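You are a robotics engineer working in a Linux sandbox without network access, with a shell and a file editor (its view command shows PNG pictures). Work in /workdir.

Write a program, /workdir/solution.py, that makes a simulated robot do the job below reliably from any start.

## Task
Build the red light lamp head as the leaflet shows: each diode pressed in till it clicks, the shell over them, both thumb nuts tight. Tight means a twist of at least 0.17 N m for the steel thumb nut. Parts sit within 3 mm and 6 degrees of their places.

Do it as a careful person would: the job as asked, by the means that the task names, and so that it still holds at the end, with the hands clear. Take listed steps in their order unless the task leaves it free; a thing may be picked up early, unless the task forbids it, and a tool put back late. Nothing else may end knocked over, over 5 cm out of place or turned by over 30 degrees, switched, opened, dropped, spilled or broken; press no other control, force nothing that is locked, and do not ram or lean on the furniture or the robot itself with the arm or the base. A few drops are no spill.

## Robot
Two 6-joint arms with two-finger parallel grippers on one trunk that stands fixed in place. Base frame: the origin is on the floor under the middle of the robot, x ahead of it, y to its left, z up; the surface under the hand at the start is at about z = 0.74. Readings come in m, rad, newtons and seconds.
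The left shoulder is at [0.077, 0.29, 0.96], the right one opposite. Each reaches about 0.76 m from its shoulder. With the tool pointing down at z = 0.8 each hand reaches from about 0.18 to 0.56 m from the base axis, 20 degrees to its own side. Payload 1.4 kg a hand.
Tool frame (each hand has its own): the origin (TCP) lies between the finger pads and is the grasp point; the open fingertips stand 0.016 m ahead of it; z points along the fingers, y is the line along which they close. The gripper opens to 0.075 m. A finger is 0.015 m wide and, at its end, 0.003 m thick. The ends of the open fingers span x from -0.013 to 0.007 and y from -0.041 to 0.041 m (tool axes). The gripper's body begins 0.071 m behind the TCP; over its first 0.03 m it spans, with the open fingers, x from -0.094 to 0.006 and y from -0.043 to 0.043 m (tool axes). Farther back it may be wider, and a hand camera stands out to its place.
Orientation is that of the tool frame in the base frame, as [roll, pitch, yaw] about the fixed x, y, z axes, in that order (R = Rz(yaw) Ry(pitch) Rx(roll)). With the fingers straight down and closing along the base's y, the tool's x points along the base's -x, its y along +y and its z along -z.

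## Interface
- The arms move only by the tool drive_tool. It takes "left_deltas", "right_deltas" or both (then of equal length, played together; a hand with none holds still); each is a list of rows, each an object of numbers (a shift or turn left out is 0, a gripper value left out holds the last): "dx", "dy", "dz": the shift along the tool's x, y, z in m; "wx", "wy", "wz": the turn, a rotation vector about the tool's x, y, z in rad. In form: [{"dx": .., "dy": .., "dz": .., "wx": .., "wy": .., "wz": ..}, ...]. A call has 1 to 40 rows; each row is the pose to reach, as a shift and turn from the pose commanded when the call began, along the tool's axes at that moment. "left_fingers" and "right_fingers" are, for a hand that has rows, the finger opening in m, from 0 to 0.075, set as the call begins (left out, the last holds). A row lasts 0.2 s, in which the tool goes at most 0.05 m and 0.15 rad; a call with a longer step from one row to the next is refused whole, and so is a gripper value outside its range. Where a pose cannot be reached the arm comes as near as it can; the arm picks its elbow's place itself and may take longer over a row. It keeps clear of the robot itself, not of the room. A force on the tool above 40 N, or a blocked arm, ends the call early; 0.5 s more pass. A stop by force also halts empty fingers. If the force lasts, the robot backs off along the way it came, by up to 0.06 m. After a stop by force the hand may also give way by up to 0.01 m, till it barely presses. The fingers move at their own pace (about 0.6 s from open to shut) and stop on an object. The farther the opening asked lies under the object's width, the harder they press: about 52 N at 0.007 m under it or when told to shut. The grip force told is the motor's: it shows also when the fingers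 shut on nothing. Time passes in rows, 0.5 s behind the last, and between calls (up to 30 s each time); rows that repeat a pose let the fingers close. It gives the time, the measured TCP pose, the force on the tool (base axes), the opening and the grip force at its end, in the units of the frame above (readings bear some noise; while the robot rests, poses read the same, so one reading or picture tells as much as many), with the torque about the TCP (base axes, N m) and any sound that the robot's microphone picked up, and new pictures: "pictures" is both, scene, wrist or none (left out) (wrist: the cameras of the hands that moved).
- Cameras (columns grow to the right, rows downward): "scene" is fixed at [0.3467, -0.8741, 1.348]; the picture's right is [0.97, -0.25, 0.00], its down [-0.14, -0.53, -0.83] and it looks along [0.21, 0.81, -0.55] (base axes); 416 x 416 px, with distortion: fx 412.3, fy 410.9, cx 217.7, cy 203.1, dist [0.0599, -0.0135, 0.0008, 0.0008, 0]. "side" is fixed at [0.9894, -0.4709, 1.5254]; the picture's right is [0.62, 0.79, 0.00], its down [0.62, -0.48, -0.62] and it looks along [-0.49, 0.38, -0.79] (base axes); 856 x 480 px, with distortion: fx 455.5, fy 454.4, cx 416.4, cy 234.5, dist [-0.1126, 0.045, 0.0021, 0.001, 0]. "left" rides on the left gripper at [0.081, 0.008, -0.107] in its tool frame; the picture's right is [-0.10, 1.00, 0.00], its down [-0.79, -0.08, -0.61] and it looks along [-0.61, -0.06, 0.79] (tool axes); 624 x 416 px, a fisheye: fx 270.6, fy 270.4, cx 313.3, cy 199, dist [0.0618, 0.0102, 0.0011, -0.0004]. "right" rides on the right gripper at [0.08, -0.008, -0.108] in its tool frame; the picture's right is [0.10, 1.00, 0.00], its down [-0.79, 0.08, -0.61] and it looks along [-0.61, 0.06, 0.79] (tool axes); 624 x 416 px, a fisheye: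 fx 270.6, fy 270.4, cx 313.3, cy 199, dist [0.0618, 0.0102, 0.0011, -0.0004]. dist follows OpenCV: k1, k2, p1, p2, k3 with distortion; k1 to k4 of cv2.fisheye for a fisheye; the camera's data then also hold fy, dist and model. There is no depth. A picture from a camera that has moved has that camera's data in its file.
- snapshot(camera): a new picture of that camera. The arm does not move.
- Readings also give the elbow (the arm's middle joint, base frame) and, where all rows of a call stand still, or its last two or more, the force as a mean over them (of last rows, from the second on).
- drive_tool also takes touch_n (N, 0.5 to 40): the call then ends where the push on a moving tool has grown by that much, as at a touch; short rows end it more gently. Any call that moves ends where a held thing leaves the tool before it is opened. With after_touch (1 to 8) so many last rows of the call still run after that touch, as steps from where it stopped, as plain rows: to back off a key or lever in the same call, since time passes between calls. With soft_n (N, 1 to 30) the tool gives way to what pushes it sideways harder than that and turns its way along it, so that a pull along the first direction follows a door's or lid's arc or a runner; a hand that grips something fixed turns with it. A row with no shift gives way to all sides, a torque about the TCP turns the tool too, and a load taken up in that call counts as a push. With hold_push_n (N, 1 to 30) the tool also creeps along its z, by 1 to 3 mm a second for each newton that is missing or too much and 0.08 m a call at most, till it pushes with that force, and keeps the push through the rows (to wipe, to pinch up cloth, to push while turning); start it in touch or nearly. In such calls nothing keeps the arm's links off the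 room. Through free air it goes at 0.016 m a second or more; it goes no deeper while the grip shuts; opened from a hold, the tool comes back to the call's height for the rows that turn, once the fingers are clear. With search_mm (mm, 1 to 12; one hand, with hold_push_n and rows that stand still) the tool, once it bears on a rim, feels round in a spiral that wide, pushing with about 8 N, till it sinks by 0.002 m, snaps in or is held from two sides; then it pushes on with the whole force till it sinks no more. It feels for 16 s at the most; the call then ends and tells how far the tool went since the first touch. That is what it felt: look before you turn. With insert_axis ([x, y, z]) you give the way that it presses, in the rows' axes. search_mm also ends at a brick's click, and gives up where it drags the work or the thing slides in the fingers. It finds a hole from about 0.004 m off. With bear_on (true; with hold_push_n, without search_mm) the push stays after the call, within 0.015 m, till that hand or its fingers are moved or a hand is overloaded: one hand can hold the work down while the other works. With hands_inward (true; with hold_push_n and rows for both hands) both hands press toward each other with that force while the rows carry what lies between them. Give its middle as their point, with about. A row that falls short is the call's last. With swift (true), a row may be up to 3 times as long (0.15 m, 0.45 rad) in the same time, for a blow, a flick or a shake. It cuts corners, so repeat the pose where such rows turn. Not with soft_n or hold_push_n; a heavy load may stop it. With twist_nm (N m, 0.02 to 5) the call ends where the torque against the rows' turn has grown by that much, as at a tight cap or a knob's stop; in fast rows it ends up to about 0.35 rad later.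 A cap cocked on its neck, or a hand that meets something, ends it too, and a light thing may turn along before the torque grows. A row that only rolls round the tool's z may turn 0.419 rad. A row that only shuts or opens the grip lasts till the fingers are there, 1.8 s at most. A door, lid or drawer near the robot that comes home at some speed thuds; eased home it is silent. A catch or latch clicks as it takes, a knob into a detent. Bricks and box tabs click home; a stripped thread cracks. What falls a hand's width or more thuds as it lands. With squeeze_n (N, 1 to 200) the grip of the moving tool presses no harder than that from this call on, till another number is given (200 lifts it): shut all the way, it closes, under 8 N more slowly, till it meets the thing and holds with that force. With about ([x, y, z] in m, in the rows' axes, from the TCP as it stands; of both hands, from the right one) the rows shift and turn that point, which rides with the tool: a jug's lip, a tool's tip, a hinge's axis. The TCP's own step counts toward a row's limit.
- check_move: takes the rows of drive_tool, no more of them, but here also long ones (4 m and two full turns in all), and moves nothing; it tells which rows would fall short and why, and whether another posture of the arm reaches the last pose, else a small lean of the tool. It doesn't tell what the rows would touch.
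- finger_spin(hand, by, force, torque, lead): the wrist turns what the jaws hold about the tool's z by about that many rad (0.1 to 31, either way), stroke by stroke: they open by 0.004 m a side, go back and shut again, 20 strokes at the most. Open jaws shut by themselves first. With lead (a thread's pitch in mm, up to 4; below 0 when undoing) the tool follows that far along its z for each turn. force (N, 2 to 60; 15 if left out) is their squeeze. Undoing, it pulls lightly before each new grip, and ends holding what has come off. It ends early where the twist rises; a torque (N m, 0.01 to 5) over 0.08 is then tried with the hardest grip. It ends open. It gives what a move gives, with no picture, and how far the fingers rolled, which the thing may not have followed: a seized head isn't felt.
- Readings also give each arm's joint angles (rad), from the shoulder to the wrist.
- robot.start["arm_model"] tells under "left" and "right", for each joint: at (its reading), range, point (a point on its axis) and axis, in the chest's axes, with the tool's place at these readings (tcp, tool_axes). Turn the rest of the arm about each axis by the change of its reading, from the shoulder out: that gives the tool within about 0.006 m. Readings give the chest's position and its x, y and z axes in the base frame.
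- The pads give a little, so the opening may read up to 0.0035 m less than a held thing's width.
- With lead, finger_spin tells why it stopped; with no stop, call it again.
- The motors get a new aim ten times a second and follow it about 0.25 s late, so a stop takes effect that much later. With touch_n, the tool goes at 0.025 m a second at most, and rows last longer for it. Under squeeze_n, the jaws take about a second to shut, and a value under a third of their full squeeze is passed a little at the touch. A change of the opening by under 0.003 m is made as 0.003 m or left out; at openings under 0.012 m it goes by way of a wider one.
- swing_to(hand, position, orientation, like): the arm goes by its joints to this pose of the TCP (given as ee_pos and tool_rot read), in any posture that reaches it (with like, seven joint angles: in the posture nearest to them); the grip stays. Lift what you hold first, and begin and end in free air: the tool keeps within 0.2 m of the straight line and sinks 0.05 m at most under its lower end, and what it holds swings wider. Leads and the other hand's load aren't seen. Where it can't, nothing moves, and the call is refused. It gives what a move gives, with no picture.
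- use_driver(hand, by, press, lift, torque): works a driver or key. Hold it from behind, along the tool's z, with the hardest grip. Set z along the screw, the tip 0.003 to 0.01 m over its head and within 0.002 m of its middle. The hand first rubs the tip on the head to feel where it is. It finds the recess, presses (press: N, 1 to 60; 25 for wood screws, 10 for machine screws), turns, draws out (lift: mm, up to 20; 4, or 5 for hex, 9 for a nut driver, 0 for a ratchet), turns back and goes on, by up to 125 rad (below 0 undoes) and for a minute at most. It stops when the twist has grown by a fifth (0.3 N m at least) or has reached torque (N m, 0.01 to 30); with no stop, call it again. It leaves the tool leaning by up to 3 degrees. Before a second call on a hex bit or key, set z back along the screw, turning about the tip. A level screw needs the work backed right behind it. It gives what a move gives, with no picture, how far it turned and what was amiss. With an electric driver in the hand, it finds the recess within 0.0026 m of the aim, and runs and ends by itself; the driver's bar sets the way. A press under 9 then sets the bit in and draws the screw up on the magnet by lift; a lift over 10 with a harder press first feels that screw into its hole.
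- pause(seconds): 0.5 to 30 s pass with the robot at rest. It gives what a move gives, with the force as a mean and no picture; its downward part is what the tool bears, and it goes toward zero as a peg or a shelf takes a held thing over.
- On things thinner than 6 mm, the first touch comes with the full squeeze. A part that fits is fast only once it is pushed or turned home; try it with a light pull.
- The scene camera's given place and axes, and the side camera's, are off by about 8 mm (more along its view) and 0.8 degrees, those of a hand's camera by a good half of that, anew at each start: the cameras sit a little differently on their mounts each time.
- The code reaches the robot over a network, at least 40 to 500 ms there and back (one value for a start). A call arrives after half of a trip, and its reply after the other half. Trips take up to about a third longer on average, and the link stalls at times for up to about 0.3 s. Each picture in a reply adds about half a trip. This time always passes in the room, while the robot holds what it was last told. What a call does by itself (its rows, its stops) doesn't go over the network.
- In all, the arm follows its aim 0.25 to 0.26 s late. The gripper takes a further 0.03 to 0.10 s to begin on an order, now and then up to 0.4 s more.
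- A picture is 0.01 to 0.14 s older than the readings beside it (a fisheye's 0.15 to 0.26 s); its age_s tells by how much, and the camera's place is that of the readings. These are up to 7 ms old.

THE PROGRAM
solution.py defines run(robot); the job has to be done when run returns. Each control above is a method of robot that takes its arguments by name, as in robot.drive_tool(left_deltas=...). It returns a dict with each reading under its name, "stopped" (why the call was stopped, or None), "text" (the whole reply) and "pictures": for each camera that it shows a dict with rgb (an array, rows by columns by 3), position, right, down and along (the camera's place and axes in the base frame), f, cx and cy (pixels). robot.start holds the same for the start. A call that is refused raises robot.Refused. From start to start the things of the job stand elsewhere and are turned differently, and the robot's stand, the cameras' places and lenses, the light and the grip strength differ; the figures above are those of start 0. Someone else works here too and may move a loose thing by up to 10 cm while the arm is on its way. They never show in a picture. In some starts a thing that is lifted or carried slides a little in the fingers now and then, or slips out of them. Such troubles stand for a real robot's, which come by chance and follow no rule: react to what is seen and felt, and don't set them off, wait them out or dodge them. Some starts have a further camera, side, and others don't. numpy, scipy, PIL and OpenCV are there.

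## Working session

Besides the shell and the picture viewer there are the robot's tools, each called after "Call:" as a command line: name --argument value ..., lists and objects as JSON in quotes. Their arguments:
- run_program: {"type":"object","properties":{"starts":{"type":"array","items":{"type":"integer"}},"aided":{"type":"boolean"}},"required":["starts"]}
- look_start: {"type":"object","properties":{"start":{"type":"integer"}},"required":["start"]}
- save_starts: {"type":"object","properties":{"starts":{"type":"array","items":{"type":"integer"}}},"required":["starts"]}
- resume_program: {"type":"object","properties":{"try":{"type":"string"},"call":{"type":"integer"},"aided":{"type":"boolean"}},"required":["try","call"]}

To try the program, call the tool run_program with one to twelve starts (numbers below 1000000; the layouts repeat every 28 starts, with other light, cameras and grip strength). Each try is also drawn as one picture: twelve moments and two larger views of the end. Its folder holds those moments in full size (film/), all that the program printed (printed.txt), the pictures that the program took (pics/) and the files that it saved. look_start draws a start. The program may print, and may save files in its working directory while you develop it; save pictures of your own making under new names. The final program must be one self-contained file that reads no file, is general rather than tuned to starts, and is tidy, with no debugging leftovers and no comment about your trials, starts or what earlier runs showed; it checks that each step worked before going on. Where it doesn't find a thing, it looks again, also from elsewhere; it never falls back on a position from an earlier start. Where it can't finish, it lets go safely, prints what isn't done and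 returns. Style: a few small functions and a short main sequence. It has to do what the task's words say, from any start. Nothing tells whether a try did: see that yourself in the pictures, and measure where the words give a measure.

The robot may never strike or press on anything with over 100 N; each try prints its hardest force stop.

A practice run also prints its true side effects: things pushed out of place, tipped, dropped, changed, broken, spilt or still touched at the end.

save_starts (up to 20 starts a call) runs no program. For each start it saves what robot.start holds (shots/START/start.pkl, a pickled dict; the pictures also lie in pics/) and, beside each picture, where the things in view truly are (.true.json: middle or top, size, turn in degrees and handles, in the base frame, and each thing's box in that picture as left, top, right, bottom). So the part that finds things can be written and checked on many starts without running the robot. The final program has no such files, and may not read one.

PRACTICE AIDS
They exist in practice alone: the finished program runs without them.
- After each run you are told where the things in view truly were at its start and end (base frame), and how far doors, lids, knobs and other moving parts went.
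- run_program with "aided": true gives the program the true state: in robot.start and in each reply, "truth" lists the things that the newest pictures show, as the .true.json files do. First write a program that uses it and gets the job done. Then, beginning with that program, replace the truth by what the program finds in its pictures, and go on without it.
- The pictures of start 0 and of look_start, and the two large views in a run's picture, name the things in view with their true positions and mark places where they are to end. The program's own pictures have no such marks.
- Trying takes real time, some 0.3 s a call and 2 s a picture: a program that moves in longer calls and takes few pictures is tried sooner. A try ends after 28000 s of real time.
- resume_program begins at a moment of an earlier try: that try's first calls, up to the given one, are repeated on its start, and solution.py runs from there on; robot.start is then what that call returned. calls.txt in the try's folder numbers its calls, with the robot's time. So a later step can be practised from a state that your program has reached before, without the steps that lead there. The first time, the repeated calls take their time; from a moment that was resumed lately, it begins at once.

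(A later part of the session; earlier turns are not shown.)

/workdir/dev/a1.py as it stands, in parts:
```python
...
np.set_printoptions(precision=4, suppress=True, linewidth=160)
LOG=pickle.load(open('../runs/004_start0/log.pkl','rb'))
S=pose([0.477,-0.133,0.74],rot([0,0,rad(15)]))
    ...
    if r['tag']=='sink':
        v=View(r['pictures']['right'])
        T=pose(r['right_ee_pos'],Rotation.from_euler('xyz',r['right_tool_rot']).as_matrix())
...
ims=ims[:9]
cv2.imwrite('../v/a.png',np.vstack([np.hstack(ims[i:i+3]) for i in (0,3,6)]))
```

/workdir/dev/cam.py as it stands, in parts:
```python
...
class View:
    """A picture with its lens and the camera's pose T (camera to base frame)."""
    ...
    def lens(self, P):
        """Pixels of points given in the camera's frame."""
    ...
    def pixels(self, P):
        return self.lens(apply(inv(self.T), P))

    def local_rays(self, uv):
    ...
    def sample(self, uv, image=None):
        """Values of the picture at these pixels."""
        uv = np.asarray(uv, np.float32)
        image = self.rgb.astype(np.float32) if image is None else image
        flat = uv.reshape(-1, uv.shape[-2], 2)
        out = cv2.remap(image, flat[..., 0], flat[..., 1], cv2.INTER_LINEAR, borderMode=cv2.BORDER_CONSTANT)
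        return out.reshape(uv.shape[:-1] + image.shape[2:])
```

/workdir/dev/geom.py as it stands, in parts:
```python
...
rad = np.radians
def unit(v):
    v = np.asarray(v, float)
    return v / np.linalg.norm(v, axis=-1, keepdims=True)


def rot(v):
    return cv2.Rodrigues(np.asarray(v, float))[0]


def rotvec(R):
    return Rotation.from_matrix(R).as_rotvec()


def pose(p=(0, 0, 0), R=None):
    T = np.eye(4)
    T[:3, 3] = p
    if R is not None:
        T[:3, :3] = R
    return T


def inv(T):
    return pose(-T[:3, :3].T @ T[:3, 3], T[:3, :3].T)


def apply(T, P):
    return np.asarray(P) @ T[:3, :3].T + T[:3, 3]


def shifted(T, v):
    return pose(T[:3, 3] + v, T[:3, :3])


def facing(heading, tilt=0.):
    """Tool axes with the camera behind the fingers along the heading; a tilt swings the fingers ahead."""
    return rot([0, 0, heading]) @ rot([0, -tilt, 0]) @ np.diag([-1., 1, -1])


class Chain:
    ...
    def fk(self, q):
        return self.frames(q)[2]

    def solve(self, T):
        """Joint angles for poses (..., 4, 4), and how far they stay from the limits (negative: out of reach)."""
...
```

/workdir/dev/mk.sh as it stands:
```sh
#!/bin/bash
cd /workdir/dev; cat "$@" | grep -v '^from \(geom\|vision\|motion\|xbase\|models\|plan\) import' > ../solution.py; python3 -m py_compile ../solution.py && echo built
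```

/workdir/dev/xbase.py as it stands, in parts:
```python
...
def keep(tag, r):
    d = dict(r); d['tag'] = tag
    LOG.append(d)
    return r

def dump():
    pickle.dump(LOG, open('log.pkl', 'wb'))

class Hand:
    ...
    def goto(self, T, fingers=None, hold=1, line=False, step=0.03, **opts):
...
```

View /workdir/v/a.png

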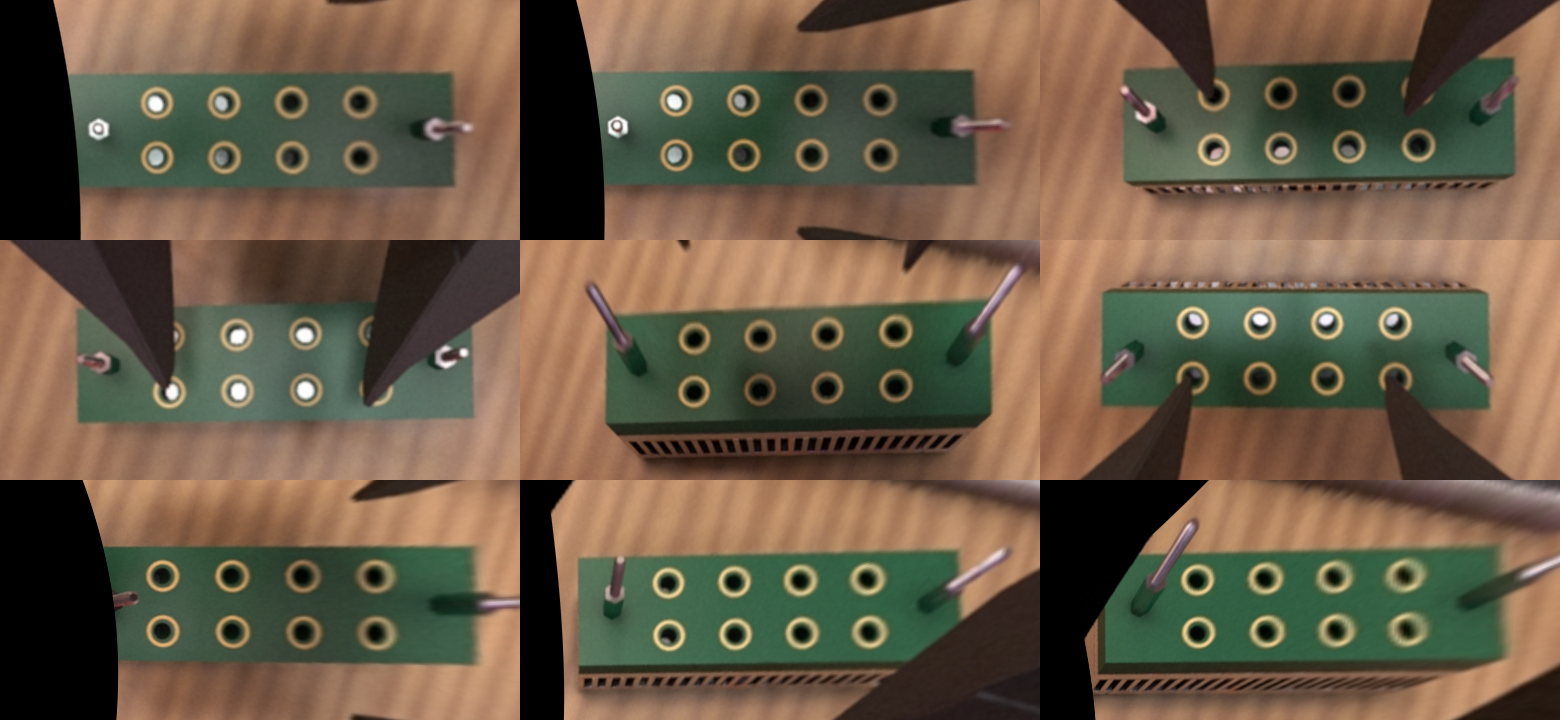

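```bash
cd /workdir/dev && cat > a2.py <<'E'
import pickle
from cam import *
np.set_printoptions(precision=4, suppress=True, linewidth=160)
LOG=pickle.load(open('../runs/004_start0/log.pkl','rb'))
S=pose([0.477,-0.133,0.74],rot([0,0,rad(15)]))
Z=0.024
def rectify(v,S,z,hx=0.13,hy=0.06,res=0.0005):
    X,Y=np.meshgrid(np.arange(-hx,hx,res),np.arange(-hy,hy,res))
    return v.sample(v.pixels(apply(S,np.stack([X,Y,X*0+z],-1))))
def ringk(res=0.0005):
    x=np.arange(-22,23)*res; r=np.hypot(*np.meshgrid(x,x))
    k=np.exp(-((r-0.007)/0.001)**2); n=np.exp(-((r-0.0095)/0.0008)**2)+1.5*np.exp(-((r-0.0045)/0.0008)**2)
    return (k/k.sum()-n/n.sum()).astype(np.float32)
def model(a=0.034,b=0.027): return np.array([[(i-1.5)*a,(j-.5)*b,Z] for i in range(4) for j in range(2)])
def rings(v,wide):
    im=rectify(v,S,Z); c=cv2.filter2D(im[...,0]-im[...,2],-1,ringk())
    px=np.round((model()[:,:2]+[0.13,0.06])/0.0005).astype(int)
    if wide:
        d=cv2.dilate(c,np.ones((7,7)))
        sc=sum(d[y-30:y+31,x-40:x+41] for x,y in px); y,x=np.unravel_index(sc.argmax(),sc.shape); px+=[x-40,y-30]
    out=[]
    for x0,y0 in px:
        w=c[y0-8:y0+9,x0-8:x0+9]; y,x=np.unravel_index(w.argmax(),w.shape); x+=x0-8;y+=y0-8
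        dx=0.5*(c[y,x-1]-c[y,x+1])/(c[y,x-1]-2*c[y,x]+c[y,x+1]); dy=0.5*(c[y-1,x]-c[y+1,x])/(c[y-1,x]-2*c[y,x]+c[y+1,x])
        out.append([(x+dx)*0.0005-0.13,(y+dy)*0.0005-0.06,Z,c[y,x]])
    out=np.array(out); return v.pixels(apply(S,out[:,:3])),out[:,3]
def edges(v,thick=0.005):
    g=v.rgb.astype(np.float32); g=(g[...,1]-g[...,0])
    cam=apply(inv(S),v.T[:3,3]); out=[]
    for ax,sg in [(0,1),(0,-1),(1,1),(1,-1)]:
        h=np.array([0.095,0.028]); n=np.zeros(3); n[ax]=sg
        vis=sg*cam[ax]>h[ax]
        for t in np.linspace(-0.9,0.9,[9,25][ax]):
            p=np.zeros(3); p[ax]=sg*h[ax]; p[1-ax]=t*h[1-ax]; p[2]=Z-thick*vis
            s=np.linspace(-0.004,0.004,41); uv=v.pixels(apply(S,p+s[:,None]*n)); y=v.sample(uv,g)
            if y[:5].mean()>8 and y[-5:].mean()<-30:
                m=(y[:8].mean()+y[-8:].mean())/2; k=np.argmax(y<m); f=(y[k-1]-m)/(y[k-1]-y[k]); out.append((ax,sg,vis,uv[k-1]+f*(uv[k]-uv[k-1])))
    return out
obs=[]
for r in LOG:
    if r['tag']=='sink' and len(obs)<9:
        v=View(r['pictures']['right']); T0=v.T.copy()
        for it in range(2):
            uv,val=rings(v,it==0); ok=val>0.75*np.median(val)
            o=least_squares(lambda x:np.r_[(v.lens(apply(inv(T0@pose(x[:3],rot(x[3:])))@S,model()))-uv)[ok].ravel(),x[3:]*3],np.zeros(6),loss='soft_l1',f_scale=0.3)
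            v.T=T0@pose(o.x[:3],rot(o.x[3:]))
        obs.append((v,uv,ok,edges(v),T0,r))
def res(x):
    out=[]
    for k,(v,uv,ok,E,T0,r) in enumerate(obs):
        C=inv(S)@T0@pose(x[3+6*k:6+6*k],rot(x[6+6*k:9+6*k]))
        out.append((v.lens(apply(inv(C),model(x[0],x[1])))-uv)[ok].ravel()*3)
        d=v.local_rays(np.array([e[3] for e in E]))@C[:3,:3].T; z=Z-x[2]*np.array([e[2] for e in E])
        P=C[:3,3]+d*((z-C[2,3])/d[:,2])[:,None]
        out.append([(p[e[0]]*e[1]-[0.095,0.028][e[0]]-x[-1])*1500*abs(dd[2]) for p,e,dd in zip(P,E,d)])
    return np.concatenate(out)
o=least_squares(res,np.r_[0.034,0.027,0.005,np.zeros(6*len(obs)+1)],loss='soft_l1',f_scale=0.5); print(o.x[:3]*1e3,o.x[-1]*1e3,np.std(o.fun))
ims=[]
for k,(v,uv,ok,E,T0,r) in enumerate(obs):
    x=o.x[3+6*k:9+6*k]; T=T0@pose(x[:3],rot(x[3:]))
    print(ok.sum(),len(E),'cam frame',(x[:3]*1e3).round(1),np.degrees(x[3:]).round(2),'world',((T[:3,3]-T0[:3,3])*1e3).round(1),np.degrees(rotvec(T[:3,:3]@T0[:3,:3].T)).round(2))
    v.T=T
    im=rectify(v,S,Z,0.11,0.04,0.00025)[::-1].astype(np.uint8)[...,::-1].copy()
    cv2.rectangle(im,(440-380,160-112),(440+380,160+112),(255,255,0),1)
    for sx in(-1,1): cv2.circle(im,(440+sx*320,160),3,(0,255,255),1)
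    ims.append(im)
pickle.dump(obs,open('obs1.pkl','wb'))
cv2.imwrite('../v/a.png',np.vstack([np.hstack(ims[i:i+2]) for i in (0,4)]))
E
python3 a2.py
```

```text
[33.1253 26.9965  5.7421] -0.23662995677468834 0.36392454703837457
6 23 cam frame [2.4 1.5 4.8] [0.34 0.41 0.57] world [ 3.   3.7 -2.9] [ 0.51  0.56 -0.2 ]
6 26 cam frame [0.9 2.9 4.5] [0.68 0.7  0.72] world [ 4.4  2.6 -1.8] [ 0.69  0.98 -0.15]
7 27 cam frame [ 1.8 -3.   3.9] [-0.72  1.47  1.48] world [-1.8 -0.5 -4.9] [ 0.14  2.19 -0.28]
5 15 cam frame [-1.5  1.3  7.7] [0.22 2.06 1.16] world [ 0.5  2.6 -7.5] [-0.82  2.07 -0.84]
8 39 cam frame [ 3.  -2.3  1.4] [-0.91  0.84  1.55] world [-2.9 -0.4 -2.7] [0.43 1.92 0.22]
7 38 cam frame [5.9 6.  6.9] [ 0.87 -0.93 -0.43] world [ 8.8 -6.2 -1.8] [ 0.45  1.24 -0.22]
5 43 cam frame [-0.9  0.4  3.6] [1.29 0.89 0.82] world [ 3.6  0.3 -1. ] [0.59 1.61 0.44]
7 48 cam frame [-0.2  4.   5.9] [1.06 1.21 1.54] world [ 6.8  0.5 -2.2] [ 1.79  1.24 -0.48]
6 35 cam frame [1.5 0.4 3.8] [1.32 0.67 1.12] world [ 3.5  1.8 -1.1] [1.17 1.43 0.12]
```

```bash
cd /workdir/dev && cat > a3.py <<'E'
import pickle
from cam import *
obs=pickle.load(open('obs1.pkl','rb'))
S=pose([0.477,-0.133,0.74],rot([0,0,rad(15)]))
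Z=0.024
def grid(im,res,x0,z0,step=0.005):
    im=im.astype(np.uint8)[...,::-1].copy()
    for k in range(-100,100):
        x=int(round((k*step-x0)/res)); y=int(round((z0-k*step)/res))
        if 0<=x<im.shape[1]:
            cv2.line(im,(x,0),(x,8),(255,255,0),1)
            if k%2==0: cv2.putText(im,str(round(k*step*1000)),(x-8,20),0,0.35,(255,255,0),1)
        if 0<=y<im.shape[0]:
            cv2.line(im,(0,y),(8,y),(255,255,0),1); cv2.putText(im,str(round(k*step*1000)),(10,y+4),0,0.35,(255,255,0),1)
            for xx in range(40,im.shape[1],12): im[y,xx]=(255,255,0)
    return im
ims=[]
res=0.000125
for k,x0,y in [(4,0.06,0),(4,-0.10,0),(4,0.06,-0.028),(7,-0.10,0)]:
    v=obs[k][0]
    X,H=np.meshgrid(x0+np.arange(320)*res,0.06-np.arange(520)*res)
    ims.append(grid(v.sample(v.pixels(apply(S,np.stack([X,X*0+y,H],-1)))),res,x0,0.06))
v=obs[1][0]
X,Y=np.meshgrid(-0.09+np.arange(520)*res,0.0325-np.arange(520)*res)
ims.append(grid(v.sample(v.pixels(apply(S,np.stack([X,Y,X*0+Z],-1)))),res,-0.09,0.0325))
cv2.imwrite('../v/a.png',np.hstack(ims))
E
python3 a3.py; cd ..; P=runs/004_start0/pics; python3 -c "
import cv2,numpy as np
P='$P/'
def c(f,x,y,r=40,s=4.5): return cv2.resize(cv2.imread(P+f+'.png')[max(0,y-r):max(0,y-r)+2*r,x-r:x+r],None,fx=s,fy=s,interpolation=cv2.INTER_CUBIC)
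cv2.imwrite('v/b.png',np.vstack([np.hstack([c('030_left',198,50),c('030_left',535,65),c('028_left',455,65),c('027_left',314,165),c('031_left',350,120)]),np.hstack([c('020_right',485,45),c('020_right',205,150),c('017_right',306,142),c('031_left',157,103),c('031_left',284,143)])]))
"
```

```text
(no output)
```

View /workdir/v/a.png

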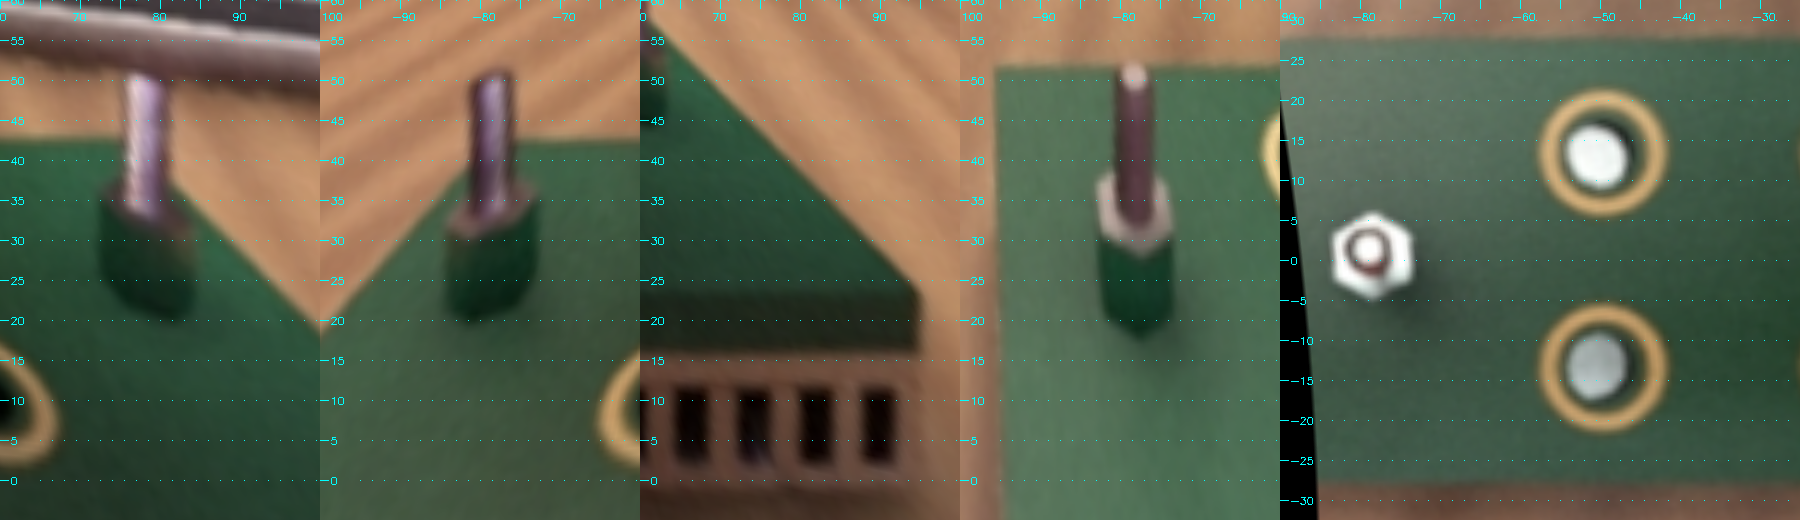

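View /workdir/v/b.png

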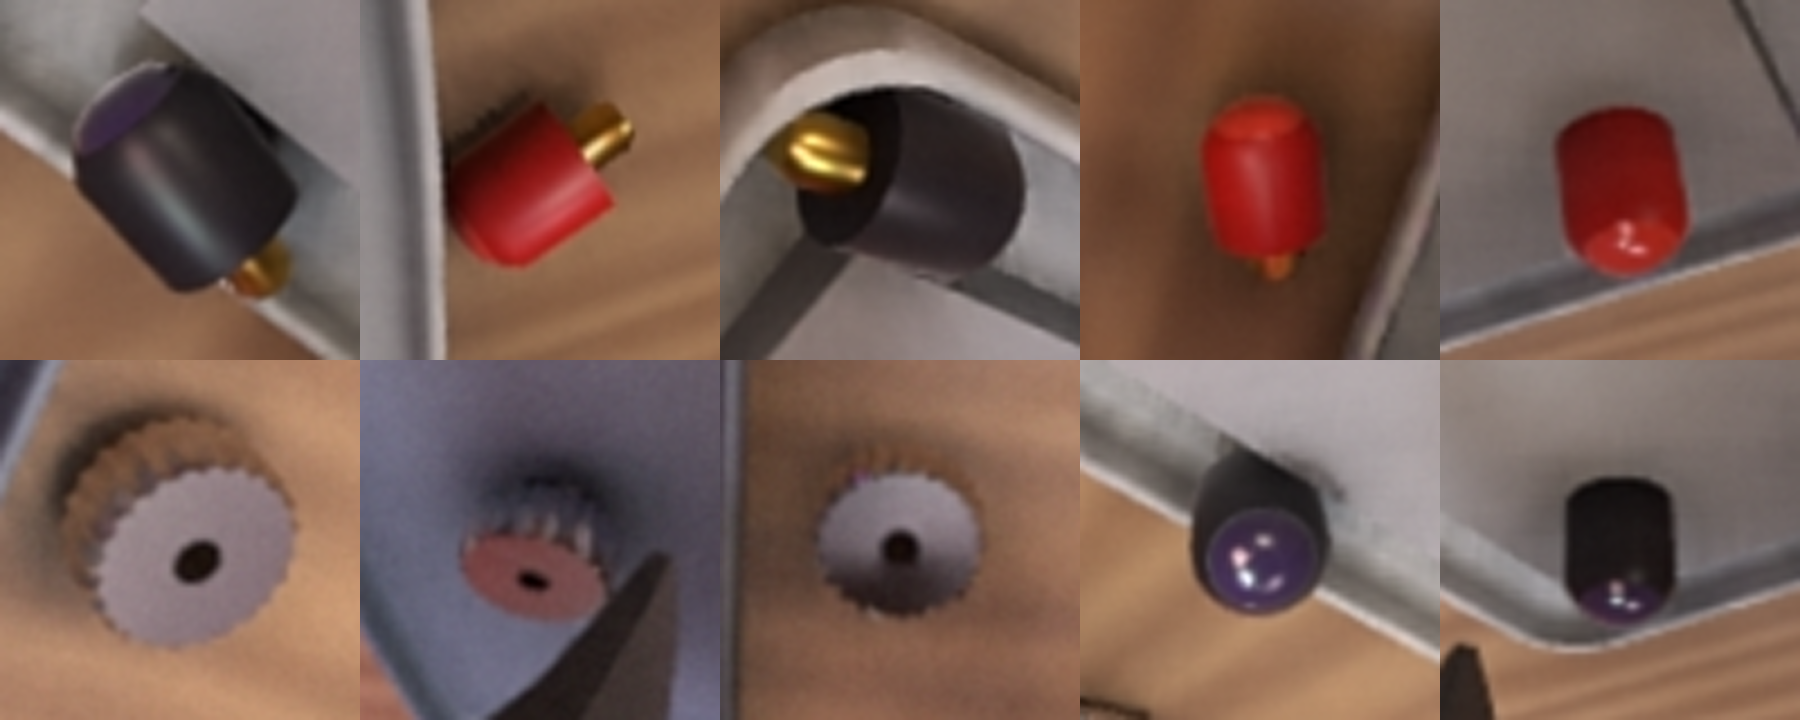

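```bash
cd /workdir/dev && cat > x2.py <<'E'
def run(robot):
    L, R = Hand(robot, 'left'), Hand(robot, 'right')
    keep('start', robot.start)
    rng = np.random.default_rng(1)
    sink = [t for t in robot.start['truth'] if 'sink' in t['name']][0]
    c = np.array(sink['centre'])
    for H, O in ((R, L), (L, R)):
        O.goto(pose([0.2, 0.42 * O.chain.sign, 0.95], facing(0)))
        n = 0
        while n < 22:
            Rm = facing(rng.uniform(-2.2, 2.2), rng.uniform(-0.7, 0.7)) @ rot(rng.normal(0, 0.15, 3))
            p = c + [rng.uniform(-0.2, 0.08), rng.uniform(-0.12, 0.12), rng.uniform(0.07, 0.16)]
            T = pose(p, Rm)
            q, room = H.chain.solve(T)
            low = apply(T, [[0.1, 0, -0.107], [-0.1, 0, -0.07]])
            d = apply(inv(T), c) - [0.08, 0, -0.108]
            if room < 0.08 or low[:, 2].min() < 0.83 or low[:, 0].max() > 0.6 or unit(d) @ unit([-0.45, 0, 0.89]) < 0.93 or unit(d) @ [-0.79, 0, -0.61] > 0.0 or np.linalg.norm(d) > 0.3:
                continue
            q0 = H.chain.solve(H.cmd)[0]
            if min(H.chain.fk(q0 + (q - q0) * s)[2, 3] for s in np.linspace(0, 1, 10)) < 0.83:
                continue
            n += 1
            H.goto(T, hold=2, pictures='wrist', tag='cal')
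            if n % 5 == 0:
                H.goto(shifted(T, [0.004, 0.004, 0.004]), hold=2, pictures='wrist', tag='cal')
        H.goto(pose([0.2, 0.42 * H.chain.sign, 0.95], facing(0)))
    keep('scene', robot.snapshot(camera='scene'))
    dump()
E
./mk.sh geom.py xbase.py x2.py
```

```text
built
```

Call:
run_program --starts '[2,7,19,3]' --aided true

```text
start 2: the program ran to its end; ended at 187 s after 57 calls; force stops 0; side effects: none; picture: runs/005_start2/film.png
truly, at the start (base frame, m): lamp heat sink middle [0.468, -0.046, 0.767], turned 172.0 degrees; lamp shell middle [0.5, -0.242, 0.751], turned 0.0 degrees; red diode middle [0.498, 0.203, 0.756], turned -118.0 degrees; black diode middle [0.395, 0.14, 0.756], turned -48.0 degrees; black diode middle [0.44, 0.097, 0.752], turned -92.0 degrees; red diode middle [0.552, 0.24, 0.748], turned -170.0 degrees; red diode middle [0.501, 0.097, 0.756], turned -147.0 degrees; black diode middle [0.396, 0.19, 0.756], turned -83.0 degrees; black diode middle [0.564, 0.127, 0.759], turned -90.0 degrees; red diode middle [0.564, 0.173, 0.759], turned -90.0 degrees; steel thumb nut middle [0.534, -0.15, 0.747], turned 61.0 degrees; steel thumb nut middle [0.54, -0.316, 0.751], turned -90.0 degrees; diode tray middle [0.495, 0.15, 0.746], turned -90.0 degrees; shell tray middle [0.5, -0.27, 0.746], turned -90.0 degrees
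truly, at the end (base frame, m): lamp heat sink middle [0.468, -0.046, 0.767], turned 172.0 degrees; lamp shell middle [0.5, -0.242, 0.751], turned 0.0 degrees; red diode middle [0.498, 0.203, 0.756], turned -118.0 degrees; black diode middle [0.395, 0.14, 0.756], turned -48.0 degrees; black diode middle [0.44, 0.097, 0.752], turned -92.0 degrees; red diode middle [0.552, 0.24, 0.748], turned -170.0 degrees; red diode middle [0.501, 0.097, 0.756], turned -147.0 degrees; black diode middle [0.396, 0.19, 0.756], turned -83.0 degrees; black diode middle [0.564, 0.127, 0.759], turned -90.0 degrees; red diode middle [0.564, 0.173, 0.759], turned -90.0 degrees; steel thumb nut middle [0.534, -0.15, 0.747], turned 61.0 degrees; steel thumb nut middle [0.54, -0.316, 0.751], turned -90.0 degrees; shell tray middle [0.5, -0.27, 0.746], turned -90.0 degrees
] deg [-0.1  0.4  0.1] dq [ 0.1  0.2 -0.6  0.8  0.2 -0.1] F [-0.1 -0.4 -0.1] open 0.075
left cal t 129.9 err mm [ 0.3313  0.2772 -0.4947] deg [ 0.1 -0.2  0. ] dq [ 0.   0.2 -0.2  0.1  0.2 -0.1] F [ 0.9 -0.5 -0.5] open 0.075
left cal t 134.6 err mm [-0.4834  0.0028 -1.6964] deg [-0.   0.  -0.1] dq [ 0.1  0.1  0.2 -0.4  0.   0.1] F [ 0.6 -0.7  0. ] open 0.075
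left cal t 135.8 err mm [ 0.0166  0.0028 -0.5964] deg [-0.1 -0.3 -0.2] dq [ 0.1  0.   0.3 -0.5  0.3  0.2] F [ 0.7 -0.6  0.1] open 0.075
left cal t 138.6 err mm [0.0769 0.3515 0.5017] deg [ 0.1 -0.1  0.1] dq [ 0.  -0.1  0.1 -0.1  0.  -0.1] F [-1.4  1.7 -0.3] open 0.075
left cal t 141.5 err mm [-0.7874  0.4542 -0.8109] deg [0.  0.1 0.3] dq [ 0.1  0.   0.1 -0.  -0.  -0.2] F [ 0.3  0.8 -0.4] open 0.075
left cal t 145.7 err mm [ 0.4617  0.2704 -0.9926] deg [-0.2  0.  -0.1] dq [ 0.  -0.   0.2 -0.3  0.2  0.2] F [ 0.3 -0.2 -0.1] open 0.075
left cal t 149.9 err mm [-0.3751  0.1065 -1.0056] deg [0.1 0.1 0.3] dq [ 0.  -0.1  0.3 -0.3 -0.  -0.2] F [ 0.3 -0.7 -0.4] open 0.075
left cal t 154.8 err mm [ 0.6366  0.8295 -0.9629] deg [ 0.   0.1 -0.3] dq [-0.   0.2 -0.2  0.1  0.1  0.1] F [ 1.9 -2.   0.1] open 0.075
left cal t 156.0 err mm [-0.1634 -0.0705 -0.0629] deg [-0.2  0.  -0.2] dq [ 0.1 -0.2  0.3 -0.3  0.2  0.3] F [-1.3  0.3  0.1] open 0.075
left cal t 159.1 err mm [-0.5845  0.6603 -1.9552] deg [0.  0.1 0.1] dq [ 0.   0.   0.3 -0.3  0.  -0. ] F [ 0.  -0.3 -0.9] open 0.075
left cal t 163.9 err mm [0.0974 0.5372 0.5378] deg [ 0.3 -0.1  0.4] dq [ 0.  -0.4  0.3 -0.2  0.2 -0.3] F [-1.2  0.3 -0.1] open 0.075
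left cal t 167.3 err mm [-0.1553 -0.4188 -1.388 ] deg [-0.1  0.2 -0.2] dq [-0.   0.3 -0.1  0.  -0.2  0.3] F [-0.2 -0.1  0.5] open 0.075
left cal t 169.4 err mm [ 0.129  -0.2257 -0.287 ] deg [ 0.3 -0.2  0.3] dq [ 0.  -0.1  0.2 -0.4  0.1 -0.3] F [ 0.1 -1.1 -0.2] open 0.075
left cal t 173.4 err mm [0.2131 0.1984 0.1655] deg [-0.3  0.2  0.1] dq [ 0.1 -0.  -0.1  0.2  0.4  0.1] F [-0.8  0.6 -0.4] open 0.075
left cal t 174.7 err mm [ 0.0131 -0.0016 -0.2345] deg [-0.3  0.2 -0. ] dq [ 0.2  0.1 -0.1  0.   0.4  0.1] F [-0.7  0.2  0. ] open 0.075
left cal t 177.7 err mm [-0.5902  1.1114 -1.119 ] deg [-0.2  0.2  0.2] dq [ 0.  -0.  -0.   0.2  0.1 -0.1] F [ 1.  -0.6  0.7] open 0.075
left cal t 181.5 err mm [-0.3801 -0.0034  0.4536] deg [-0.1  0.1 -0.2] dq [ 0.1 -0.   0.1  0.1  0.2  0.3] F [0.3 0.4 0.5] open 0.075
left  t 187.0 err mm [ 0.7 -0.3  0.2] deg [ 0.  -0.2 -0.1] dq [ 0.  -0.1 -0.  -0.1 -0.1  0.2] F [0.5 0.4 0.2] open 0.075

start 7: the program ran to its end; ended at 177 s after 57 calls; force stops 0; side effects: none; picture: runs/005_start7/film.png
truly, at the start (base frame, m): lamp heat sink middle [0.422, 0.002, 0.767], turned -174.0 degrees; lamp shell middle [0.5, -0.242, 0.751], turned 0.0 degrees; red diode middle [0.421, 0.235, 0.748], turned 178.0 degrees; black diode middle [0.467, 0.24, 0.748], turned 20.0 degrees; black diode middle [0.535, 0.203, 0.756], turned 25.0 degrees; red diode middle [0.549, 0.096, 0.756], turned -164.0 degrees; red diode middle [0.458, 0.096, 0.756], turned 112.0 degrees; black diode middle [0.335, 0.113, 0.748], turned 110.0 degrees; black diode middle [0.564, 0.127, 0.759], turned -90.0 degrees; red diode middle [0.564, 0.173, 0.759], turned -90.0 degrees; steel thumb nut middle [0.373, -0.247, 0.747], turned -116.0 degrees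; steel thumb nut middle [0.466, -0.323, 0.751], turned 139.0 degrees; diode tray middle [0.495, 0.15, 0.746], turned -90.0 degrees; shell tray middle [0.5, -0.27, 0.746], turned -90.0 degrees
truly, at the end (base frame, m): lamp heat sink middle [0.422, 0.002, 0.767], turned -174.0 degrees; lamp shell middle [0.5, -0.242, 0.751], turned 0.0 degrees; red diode middle [0.421, 0.235, 0.748], turned 178.0 degrees; black diode middle [0.467, 0.24, 0.748], turned 20.0 degrees; black diode middle [0.535, 0.203, 0.756], turned 25.0 degrees; red diode middle [0.549, 0.096, 0.756], turned -164.0 degrees; red diode middle [0.458, 0.096, 0.756], turned 112.0 degrees; black diode middle [0.335, 0.113, 0.748], turned 110.0 degrees; black diode middle [0.564, 0.127, 0.759], turned -90.0 degrees; red diode middle [0.564, 0.173, 0.759], turned -90.0 degrees; steel thumb nut middle [0.373, -0.247, 0.747], turned -116.0 degrees; steel thumb nut middle [0.466, -0.323, 0.751], turned 139.0 degrees; shell tray middle [0.5, -0.27, 0.746], turned -90.0 degrees
 0.1 -0.3  0.1 -0. ] F [-0.4 -0.6 -1. ] open 0.0751
left cal t 123.9 err mm [-0.0137  0.0879 -0.1223] deg [ 0.2 -0.   0.1] dq [ 0.  -0.2  0.1 -0.2  0.  -0.2] F [0.6 1.  0.9] open 0.0751
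left cal t 128.1 err mm [-0.2469  0.2069  0.4213] deg [-0.3 -0.  -0.3] dq [ 0.1 -0.2  0.2 -0.1  0.3  0.4] F [-0.9  0.6  0. ] open 0.0751
left cal t 129.3 err mm [ 1.1531 -0.3931 -0.0787] deg [-0.4 -0.3 -0.2] dq [ 0.1 -0.1  0.1 -0.3  0.3  0.4] F [-1.5  0.7 -0.1] open 0.0751
left cal t 130.9 err mm [ 0.2064  0.5695 -0.3938] deg [ 0.2 -0.  -0.1] dq [-0.2  0.1 -0.2  0.3 -0.3  0. ] F [-0.2  0.3  0.1] open 0.0751
left cal t 133.7 err mm [ 1.7411  0.0228 -1.2596] deg [-0.3 -0.4  0.2] dq [ 0.   0.2 -0.3 -0.2  0.5 -0.1] F [-0.4 -0.2 -0.3] open 0.0751
left cal t 137.5 err mm [-1.0201 -0.135   0.5382] deg [ 0.  -0.3 -0.4] dq [-0.1 -0.3  0.3 -0.1 -0.3  0.3] F [-1.7  1.4 -0.2] open 0.0751
left cal t 139.7 err mm [-0.2505  0.8074 -0.8304] deg [-0.4  0.3  0.2] dq [ 0.1 -0.1  0.4 -0.2  0.5 -0.1] F [ 1.  -1.3 -0.4] open 0.0751
left cal t 141.7 err mm [ 1.7285  0.9621 -3.5109] deg [ 0.1 -0.1  0.2] dq [-0.3  0.1  0.5 -0.7 -0.  -0.4] F [ 1.2 -1.2 -0.3] open 0.0751
left cal t 142.9 err mm [ 0.2285 -0.8379 -2.4109] deg [ 0.1 -0.1  0.1] dq [ 0.   0.2  0.1 -0.4 -0.1 -0. ] F [-0.6  1.3 -0.8] open 0.0751
left cal t 146.3 err mm [-0.0532  0.6054 -0.9008] deg [-0.2 -0.2  0. ] dq [ 0.  -0.1  0.4 -0.2  0.3  0.1] F [ 2.8 -1.6  0.8] open 0.0751
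left cal t 149.7 err mm [ 0.4127 -0.1879 -1.0059] deg [ 0.   0.  -0.1] dq [-0.1  0.2 -0.2  0.  -0.1  0.2] F [ 0.  -0.6  1.2] open 0.0751
left cal t 154.8 err mm [ 0.9027  0.4099 -0.5961] deg [ 0.2 -0.2  0.1] dq [-0.   0.1 -0.1 -0.1  0.2 -0.2] F [-0.7  0.2  0.9] open 0.0751
left cal t 157.6 err mm [ 0.4699 -0.7612  0.3834] deg [-0.   0.1 -0.4] dq [-0.   0.4 -0.9  0.5 -0.2  0.4] F [-1.2  0.9 -0.3] open 0.0751
left cal t 162.3 err mm [-0.3458  0.7337  0.0749] deg [ 0.2  0.1 -0.3] dq [-0.1  0.  -0.2  0.4  0.   0.3] F [ 1.5 -0.7 -0.1] open 0.0751
left cal t 163.5 err mm [ 0.3542  0.4337 -1.2251] deg [ 0.1  0.  -0.4] dq [-0.   0.2 -0.  -0.1 -0.   0.2] F [-0.2 -1.1 -0.8] open 0.0751
left cal t 168.7 err mm [-0.0254 -0.1888  0.2605] deg [0.  0.  0.1] dq [ 0.1  0.1 -0.2  0.2 -0.1 -0.1] F [-0.8  1.   0.1] open 0.0751
left cal t 172.3 err mm [ 0.5314  0.741  -0.8212] deg [-0.1  0.4 -0. ] dq [-0.1  0.3 -0.4  0.5  0.  -0.2] F [ 0.8 -0.5  0.1] open 0.0751
left  t 177.4 err mm [ 0.9 -1.8 -0.3] deg [ 0.1 -0.3 -0.1] dq [ 0.4 -0.2  0.1 -0.  -0.3  0.4] F [ 0.5  0.8 -0.1] open 0.0751

start 19: the program ran to its end; ended at 167 s after 57 calls; force stops 0; side effects: none; picture: runs/005_start19/film.png
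truly, at the start (base frame, m): lamp heat sink middle [0.479, 0.03, 0.767], turned 144.0 degrees; lamp shell middle [0.5, -0.192, 0.751], turned 0.0 degrees; red diode middle [0.498, 0.137, 0.752], turned 91.0 degrees; black diode middle [0.401, 0.178, 0.756], turned -152.0 degrees; black diode middle [0.514, 0.291, 0.748], turned -56.0 degrees; red diode middle [0.393, 0.281, 0.748], turned 167.0 degrees; red diode middle [0.532, 0.136, 0.752], turned -92.0 degrees; black diode middle [0.524, 0.213, 0.759], turned -91.0 degrees; black diode middle [0.569, 0.166, 0.759], turned -91.0 degrees; red diode middle [0.57, 0.212, 0.759], turned -91.0 degrees; steel thumb nut middle [0.409, -0.274, 0.751], turned -132.0 degrees; steel thumb nut middle [0.565, -0.255, 0.751], turned 142.0 degrees; diode tray middle [0.5, 0.191, 0.746], turned -91.0 degrees; shell tray middle [0.5, -0.22, 0.746], turned -90.0 degrees
truly, at the end (base frame, m): lamp heat sink middle [0.479, 0.03, 0.767], turned 144.0 degrees; lamp shell middle [0.5, -0.192, 0.751], turned 0.0 degrees; red diode middle [0.498, 0.137, 0.752], turned 91.0 degrees; black diode middle [0.401, 0.178, 0.756], turned -152.0 degrees; black diode middle [0.514, 0.291, 0.748], turned -56.0 degrees; red diode middle [0.393, 0.281, 0.748], turned 167.0 degrees; red diode middle [0.532, 0.136, 0.752], turned -92.0 degrees; black diode middle [0.524, 0.213, 0.759], turned -91.0 degrees; black diode middle [0.569, 0.166, 0.759], turned -91.0 degrees; red diode middle [0.57, 0.212, 0.759], turned -91.0 degrees; steel thumb nut middle [0.409, -0.274, 0.751], turned -132.0 degrees; steel thumb nut middle [0.565, -0.255, 0.751], turned 142.0 degrees; shell tray middle [0.5, -0.22, 0.746], turned -90.0 degrees; diode tray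 middle [0.5, 0.191, 0.746], turned -91.0 degrees
2 -0.2  0.2] dq [-0.1  0.   0.1  0.1  0.1 -0.3] F [ 1.  -0.7  0.2] open 0.0749
left cal t 113.7 err mm [-0.0458 -0.0663  0.9749] deg [-0.   0.  -0.1] dq [-0.  -0.1 -0.   0.1  0.1  0.1] F [ 0.8  0.  -0.3] open 0.0749
left cal t 118.9 err mm [0.6746 0.4112 0.0605] deg [0.2 0.  0.2] dq [-0.1 -0.3  0.5 -0.5 -0.1 -0.3] F [-1.   1.1 -0.6] open 0.0749
left cal t 120.1 err mm [1.1746 0.1112 0.3605] deg [ 0.3 -0.1 -0.1] dq [-0.1 -0.3  0.4 -0.4 -0.1 -0.1] F [-1.4  0.5  0.4] open 0.0749
left cal t 123.8 err mm [ 0.8314  0.641  -0.1212] deg [-0.3 -0.2 -0. ] dq [-0.1 -0.   0.1 -0.2  0.2 -0. ] F [-2.3  1.   0.3] open 0.0749
left cal t 126.0 err mm [1.0919 0.5611 1.3194] deg [ 0.2 -0.2  0.1] dq [-0.2 -0.1 -0.2 -0.  -0.1 -0.2] F [-0.7  0.4 -0.2] open 0.0749
left cal t 129.4 err mm [ 0.3875 -0.2033 -1.193 ] deg [0.1 0.3 0.3] dq [-0.1 -0.2  0.5 -0.6 -0.2 -0.4] F [ 1.1 -0.9  0.3] open 0.0749
left cal t 132.0 err mm [ 0.7313  0.3772 -1.1947] deg [-0.  -0.2 -0.1] dq [ 0.   0.1 -0.1 -0.   0.2  0.1] F [ 0.8 -0.7 -0.5] open 0.0749
left cal t 136.7 err mm [ 0.1166  1.2028 -0.8964] deg [ 0.1  0.2 -0. ] dq [-0.3 -0.1  0.2 -0.  -0.3 -0.1] F [0.8 0.5 0.3] open 0.0749
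left cal t 137.8 err mm [ 0.5166  0.6028 -0.2964] deg [-0.  -0.2 -0.2] dq [-0.1 -0.1  0.3 -0.5 -0.1 -0. ] F [ 0.  -0.2  0.9] open 0.0749
left cal t 140.7 err mm [0.8769 1.6515 1.9017] deg [-0.  -0.4  0.2] dq [-0.2 -0.4  0.2 -0.1  0.2 -0.3] F [-2.2  0.7 -0.1] open 0.0749
left cal t 143.5 err mm [ 0.0126 -0.2458 -1.3109] deg [-0.1  0.5  0.1] dq [-0.   0.3 -0.3  0.6 -0.3  0.3] F [ 0.7 -1.1 -0.9] open 0.0749
left cal t 147.9 err mm [0.4041 0.5052 1.1976] deg [-0.3 -0.1 -0.5] dq [-0.1 -0.4  0.4 -0.3  0.1  0.3] F [ 0.  -0.4  0.1] open 0.0749
left cal t 151.0 err mm [-0.0383  1.2704  0.4074] deg [-0.1  0.3 -0.5] dq [-0.1 -0.1 -0.1  0.3  0.4  0.4] F [ 1.1 -0.9 -0.4] open 0.0749
left cal t 153.2 err mm [0.048  0.6906 0.7416] deg [ 0.  -0.  -0.2] dq [-0.1 -0.1 -0.2  0.2 -0.1  0. ] F [-2.1  0.2 -0.1] open 0.0749
left cal t 154.4 err mm [0.448  0.6906 1.0416] deg [ 0.   0.  -0.2] dq [-0.1  0.1 -0.4  0.3  0.   0.1] F [-1.4  0.6  0.6] open 0.0749
left cal t 159.8 err mm [ 0.1887 -0.2029 -0.0871] deg [ 0.2  0.1 -0.1] dq [-0.  -0.2  0.3 -0.2 -0.1  0.1] F [-3.   1.4 -0.5] open 0.0749
left cal t 161.6 err mm [-0.6751  1.0065 -0.1056] deg [-0.2  0.1 -0.2] dq [-0.  -0.2  0.3  0.1  0.   0.2] F [ 1.1 -2.3  0.1] open 0.0749
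left  t 167.1 err mm [-0.5  0.9 -1.3] deg [-0.3  0.  -0.2] dq [-0.2 -0.1  0.3 -0.3  0.2 -0. ] F [0.9 0.3 1.4] open 0.0749

start 3: the program ran to its end; ended at 221 s after 57 calls; force stops 0; side effects: none; picture: runs/005_start3/film.png
truly, at the start (base frame, m): lamp heat sink middle [0.465, -0.046, 0.767], turned -134.0 degrees; lamp shell middle [0.494, -0.232, 0.751], turned 6.0 degrees; red diode middle [0.462, 0.095, 0.755], turned -68.0 degrees; black diode middle [0.362, 0.208, 0.748], turned 178.0 degrees; black diode middle [0.307, 0.113, 0.748], turned -126.0 degrees; red diode middle [0.518, 0.127, 0.759], turned -90.0 degrees; red diode middle [0.396, 0.17, 0.756], turned 48.0 degrees; black diode middle [0.533, 0.23, 0.748], turned -72.0 degrees; black diode middle [0.564, 0.127, 0.759], turned -90.0 degrees; red diode middle [0.564, 0.173, 0.759], turned -90.0 degrees; steel thumb nut middle [0.415, -0.303, 0.751], turned 164.0 degrees; steel thumb nut middle [0.568, -0.282, 0.751], turned -164.0 degrees; diode tray middle [0.495, 0.15, 0.746], turned -90.0 degrees; shell tray middle [0.497, -0.26, 0.746], turned -84.0 degrees
truly, at the end (base frame, m): lamp heat sink middle [0.465, -0.046, 0.767], turned -134.0 degrees; lamp shell middle [0.494, -0.232, 0.751], turned 6.0 degrees; red diode middle [0.462, 0.095, 0.755], turned -68.0 degrees; black diode middle [0.362, 0.208, 0.748], turned 178.0 degrees; black diode middle [0.307, 0.113, 0.748], turned -126.0 degrees; red diode middle [0.518, 0.127, 0.759], turned -90.0 degrees; red diode middle [0.396, 0.17, 0.756], turned 48.0 degrees; black diode middle [0.533, 0.23, 0.748], turned -72.0 degrees; black diode middle [0.564, 0.127, 0.759], turned -90.0 degrees; red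 diode middle [0.564, 0.173, 0.759], turned -90.0 degrees; steel thumb nut middle [0.415, -0.303, 0.751], turned 164.0 degrees; steel thumb nut middle [0.568, -0.282, 0.751], turned -164.0 degrees; shell tray middle [0.497, -0.26, 0.746], turned -84.0 degrees; diode tray middle [0.495, 0.15, 0.746], turned -90.0 degrees
.4] dq [-0.2  0.3 -0.3  0.4 -0.3  0.2] F [0.3 0.4 0. ] open 0.0749
left cal t 148.7 err mm [-0.7686  1.141  -1.5212] deg [-0.2  0.3  0.1] dq [ 0.1 -0.1  0.3  0.1  0.3 -0.1] F [-0.5  0.1  0.1] open 0.0749
left cal t 153.9 err mm [ 0.9313 -0.2228  0.8053] deg [0.1 0.  0.4] dq [-0.   0.1 -0.3  0.1 -0.1 -0.4] F [ 0.5 -0.3 -0.4] open 0.0749
left cal t 155.8 err mm [ 0.2313  0.3772 -0.6947] deg [-0.1 -0.1  0. ] dq [-0.   0.1 -0.2  0.1  0.  -0.1] F [-0.7  0.3  0. ] open 0.0749
left cal t 161.0 err mm [-0.0834  1.2028 -0.5964] deg [-0.2  0.1  0. ] dq [-0.1  0.  -0.1  0.3  0.1  0.1] F [ 1.  -1.8 -0.8] open 0.0749
left cal t 166.8 err mm [ 0.4638  0.4143 -1.1097] deg [-0.  -0.4  0.1] dq [ 0.1  0.7 -1.3  0.8  0.3 -0.1] F [-0.1 -0.9  0.6] open 0.0749
left cal t 171.2 err mm [-0.5231  0.2515 -0.0983] deg [ 0.1  0.2 -0.3] dq [-0.1 -0.1  0.1  0.  -0.2  0.3] F [ 1.3 -1.   0.9] open 0.0749
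left cal t 174.7 err mm [ 1.2126  1.1542 -2.6109] deg [-0.1  0.3  0.2] dq [-0.3  0.4 -0.2 -0.  -0.2 -0.2] F [0.8 0.7 0.5] open 0.0749
left cal t 179.6 err mm [0.2617 0.5704 2.2074] deg [-0. -0.  0.] dq [-0.2 -0.1 -0.4  0.5 -0.1 -0.1] F [ 0.7 -0.3 -0.2] open 0.0749
left cal t 181.4 err mm [-0.2383 -0.1296  1.4074] deg [-0.1  0.  -0. ] dq [ 0.1 -0.2  0.   0.   0.2  0.2] F [-0.4 -1.2  0.2] open 0.0749
left cal t 186.2 err mm [-0.3751 -0.5935  0.5944] deg [ 0.3 -0.   0. ] dq [ 0.  -0.3  0.3 -0.4 -0.1 -0. ] F [-1.3  1.2  0.2] open 0.0749
left cal t 191.6 err mm [-0.2634  1.0295 -0.5629] deg [ 0.2  0.2 -0.2] dq [-0.   0.2 -0.3  0.5  0.1 -0.1] F [ 1.2 -0.7  0.3] open 0.0749
left cal t 195.2 err mm [0.3155 0.1603 0.3448] deg [0.1 0.2 0.1] dq [-0.   0.1 -0.4  0.4 -0.1 -0.1] F [-0.8 -0.1 -0.3] open 0.0749
left cal t 200.7 err mm [ 0.0974  0.5372 -1.6622] deg [ 0.1 -0.4  0.2] dq [ 0.  -0.   0.2 -0.2  0.4 -0.1] F [-1.7  1.9 -0.2] open 0.0749
left cal t 204.7 err mm [-1.1553 -0.2188 -1.188 ] deg [ 0.1  0.2 -0.4] dq [ 0.1 -0.   0.3 -0.1 -0.   0.4] F [-0.1  0.2  0.1] open 0.0749
left cal t 206.5 err mm [-0.9553 -1.5188 -1.388 ] deg [-0.  -0.1 -0.4] dq [ 0.2  0.   0.2 -0.3  0.1  0.6] F [ 0.4 -0.7 -0.7] open 0.0749
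left cal t 209.2 err mm [0.329  0.0743 0.613 ] deg [ 0.1  0.  -0. ] dq [ 0.  -0.1 -0.   0.  -0.  -0.1] F [ 0.4 -0.4 -0.4] open 0.0749
left cal t 213.8 err mm [-1.0869  0.7984 -1.0345] deg [-0.1  0.3 -0.1] dq [ 0.  -0.2  0.5 -0.2  0.2  0.1] F [ 2.1 -2.5  0.6] open 0.0749
left  t 220.4 err mm [ 0.5 -0.3 -0.8] deg [ 0.1 -0.  -0.1] dq [ 0.1  0.2 -0.1 -0.   0.   0.3] F [ 0.9 -0.4  0.3] open 0.0749
```

```bash
ls /workdir/runs
```

```text
003_start10
004_start0
005_start19
005_start2
005_start3
005_start7
```

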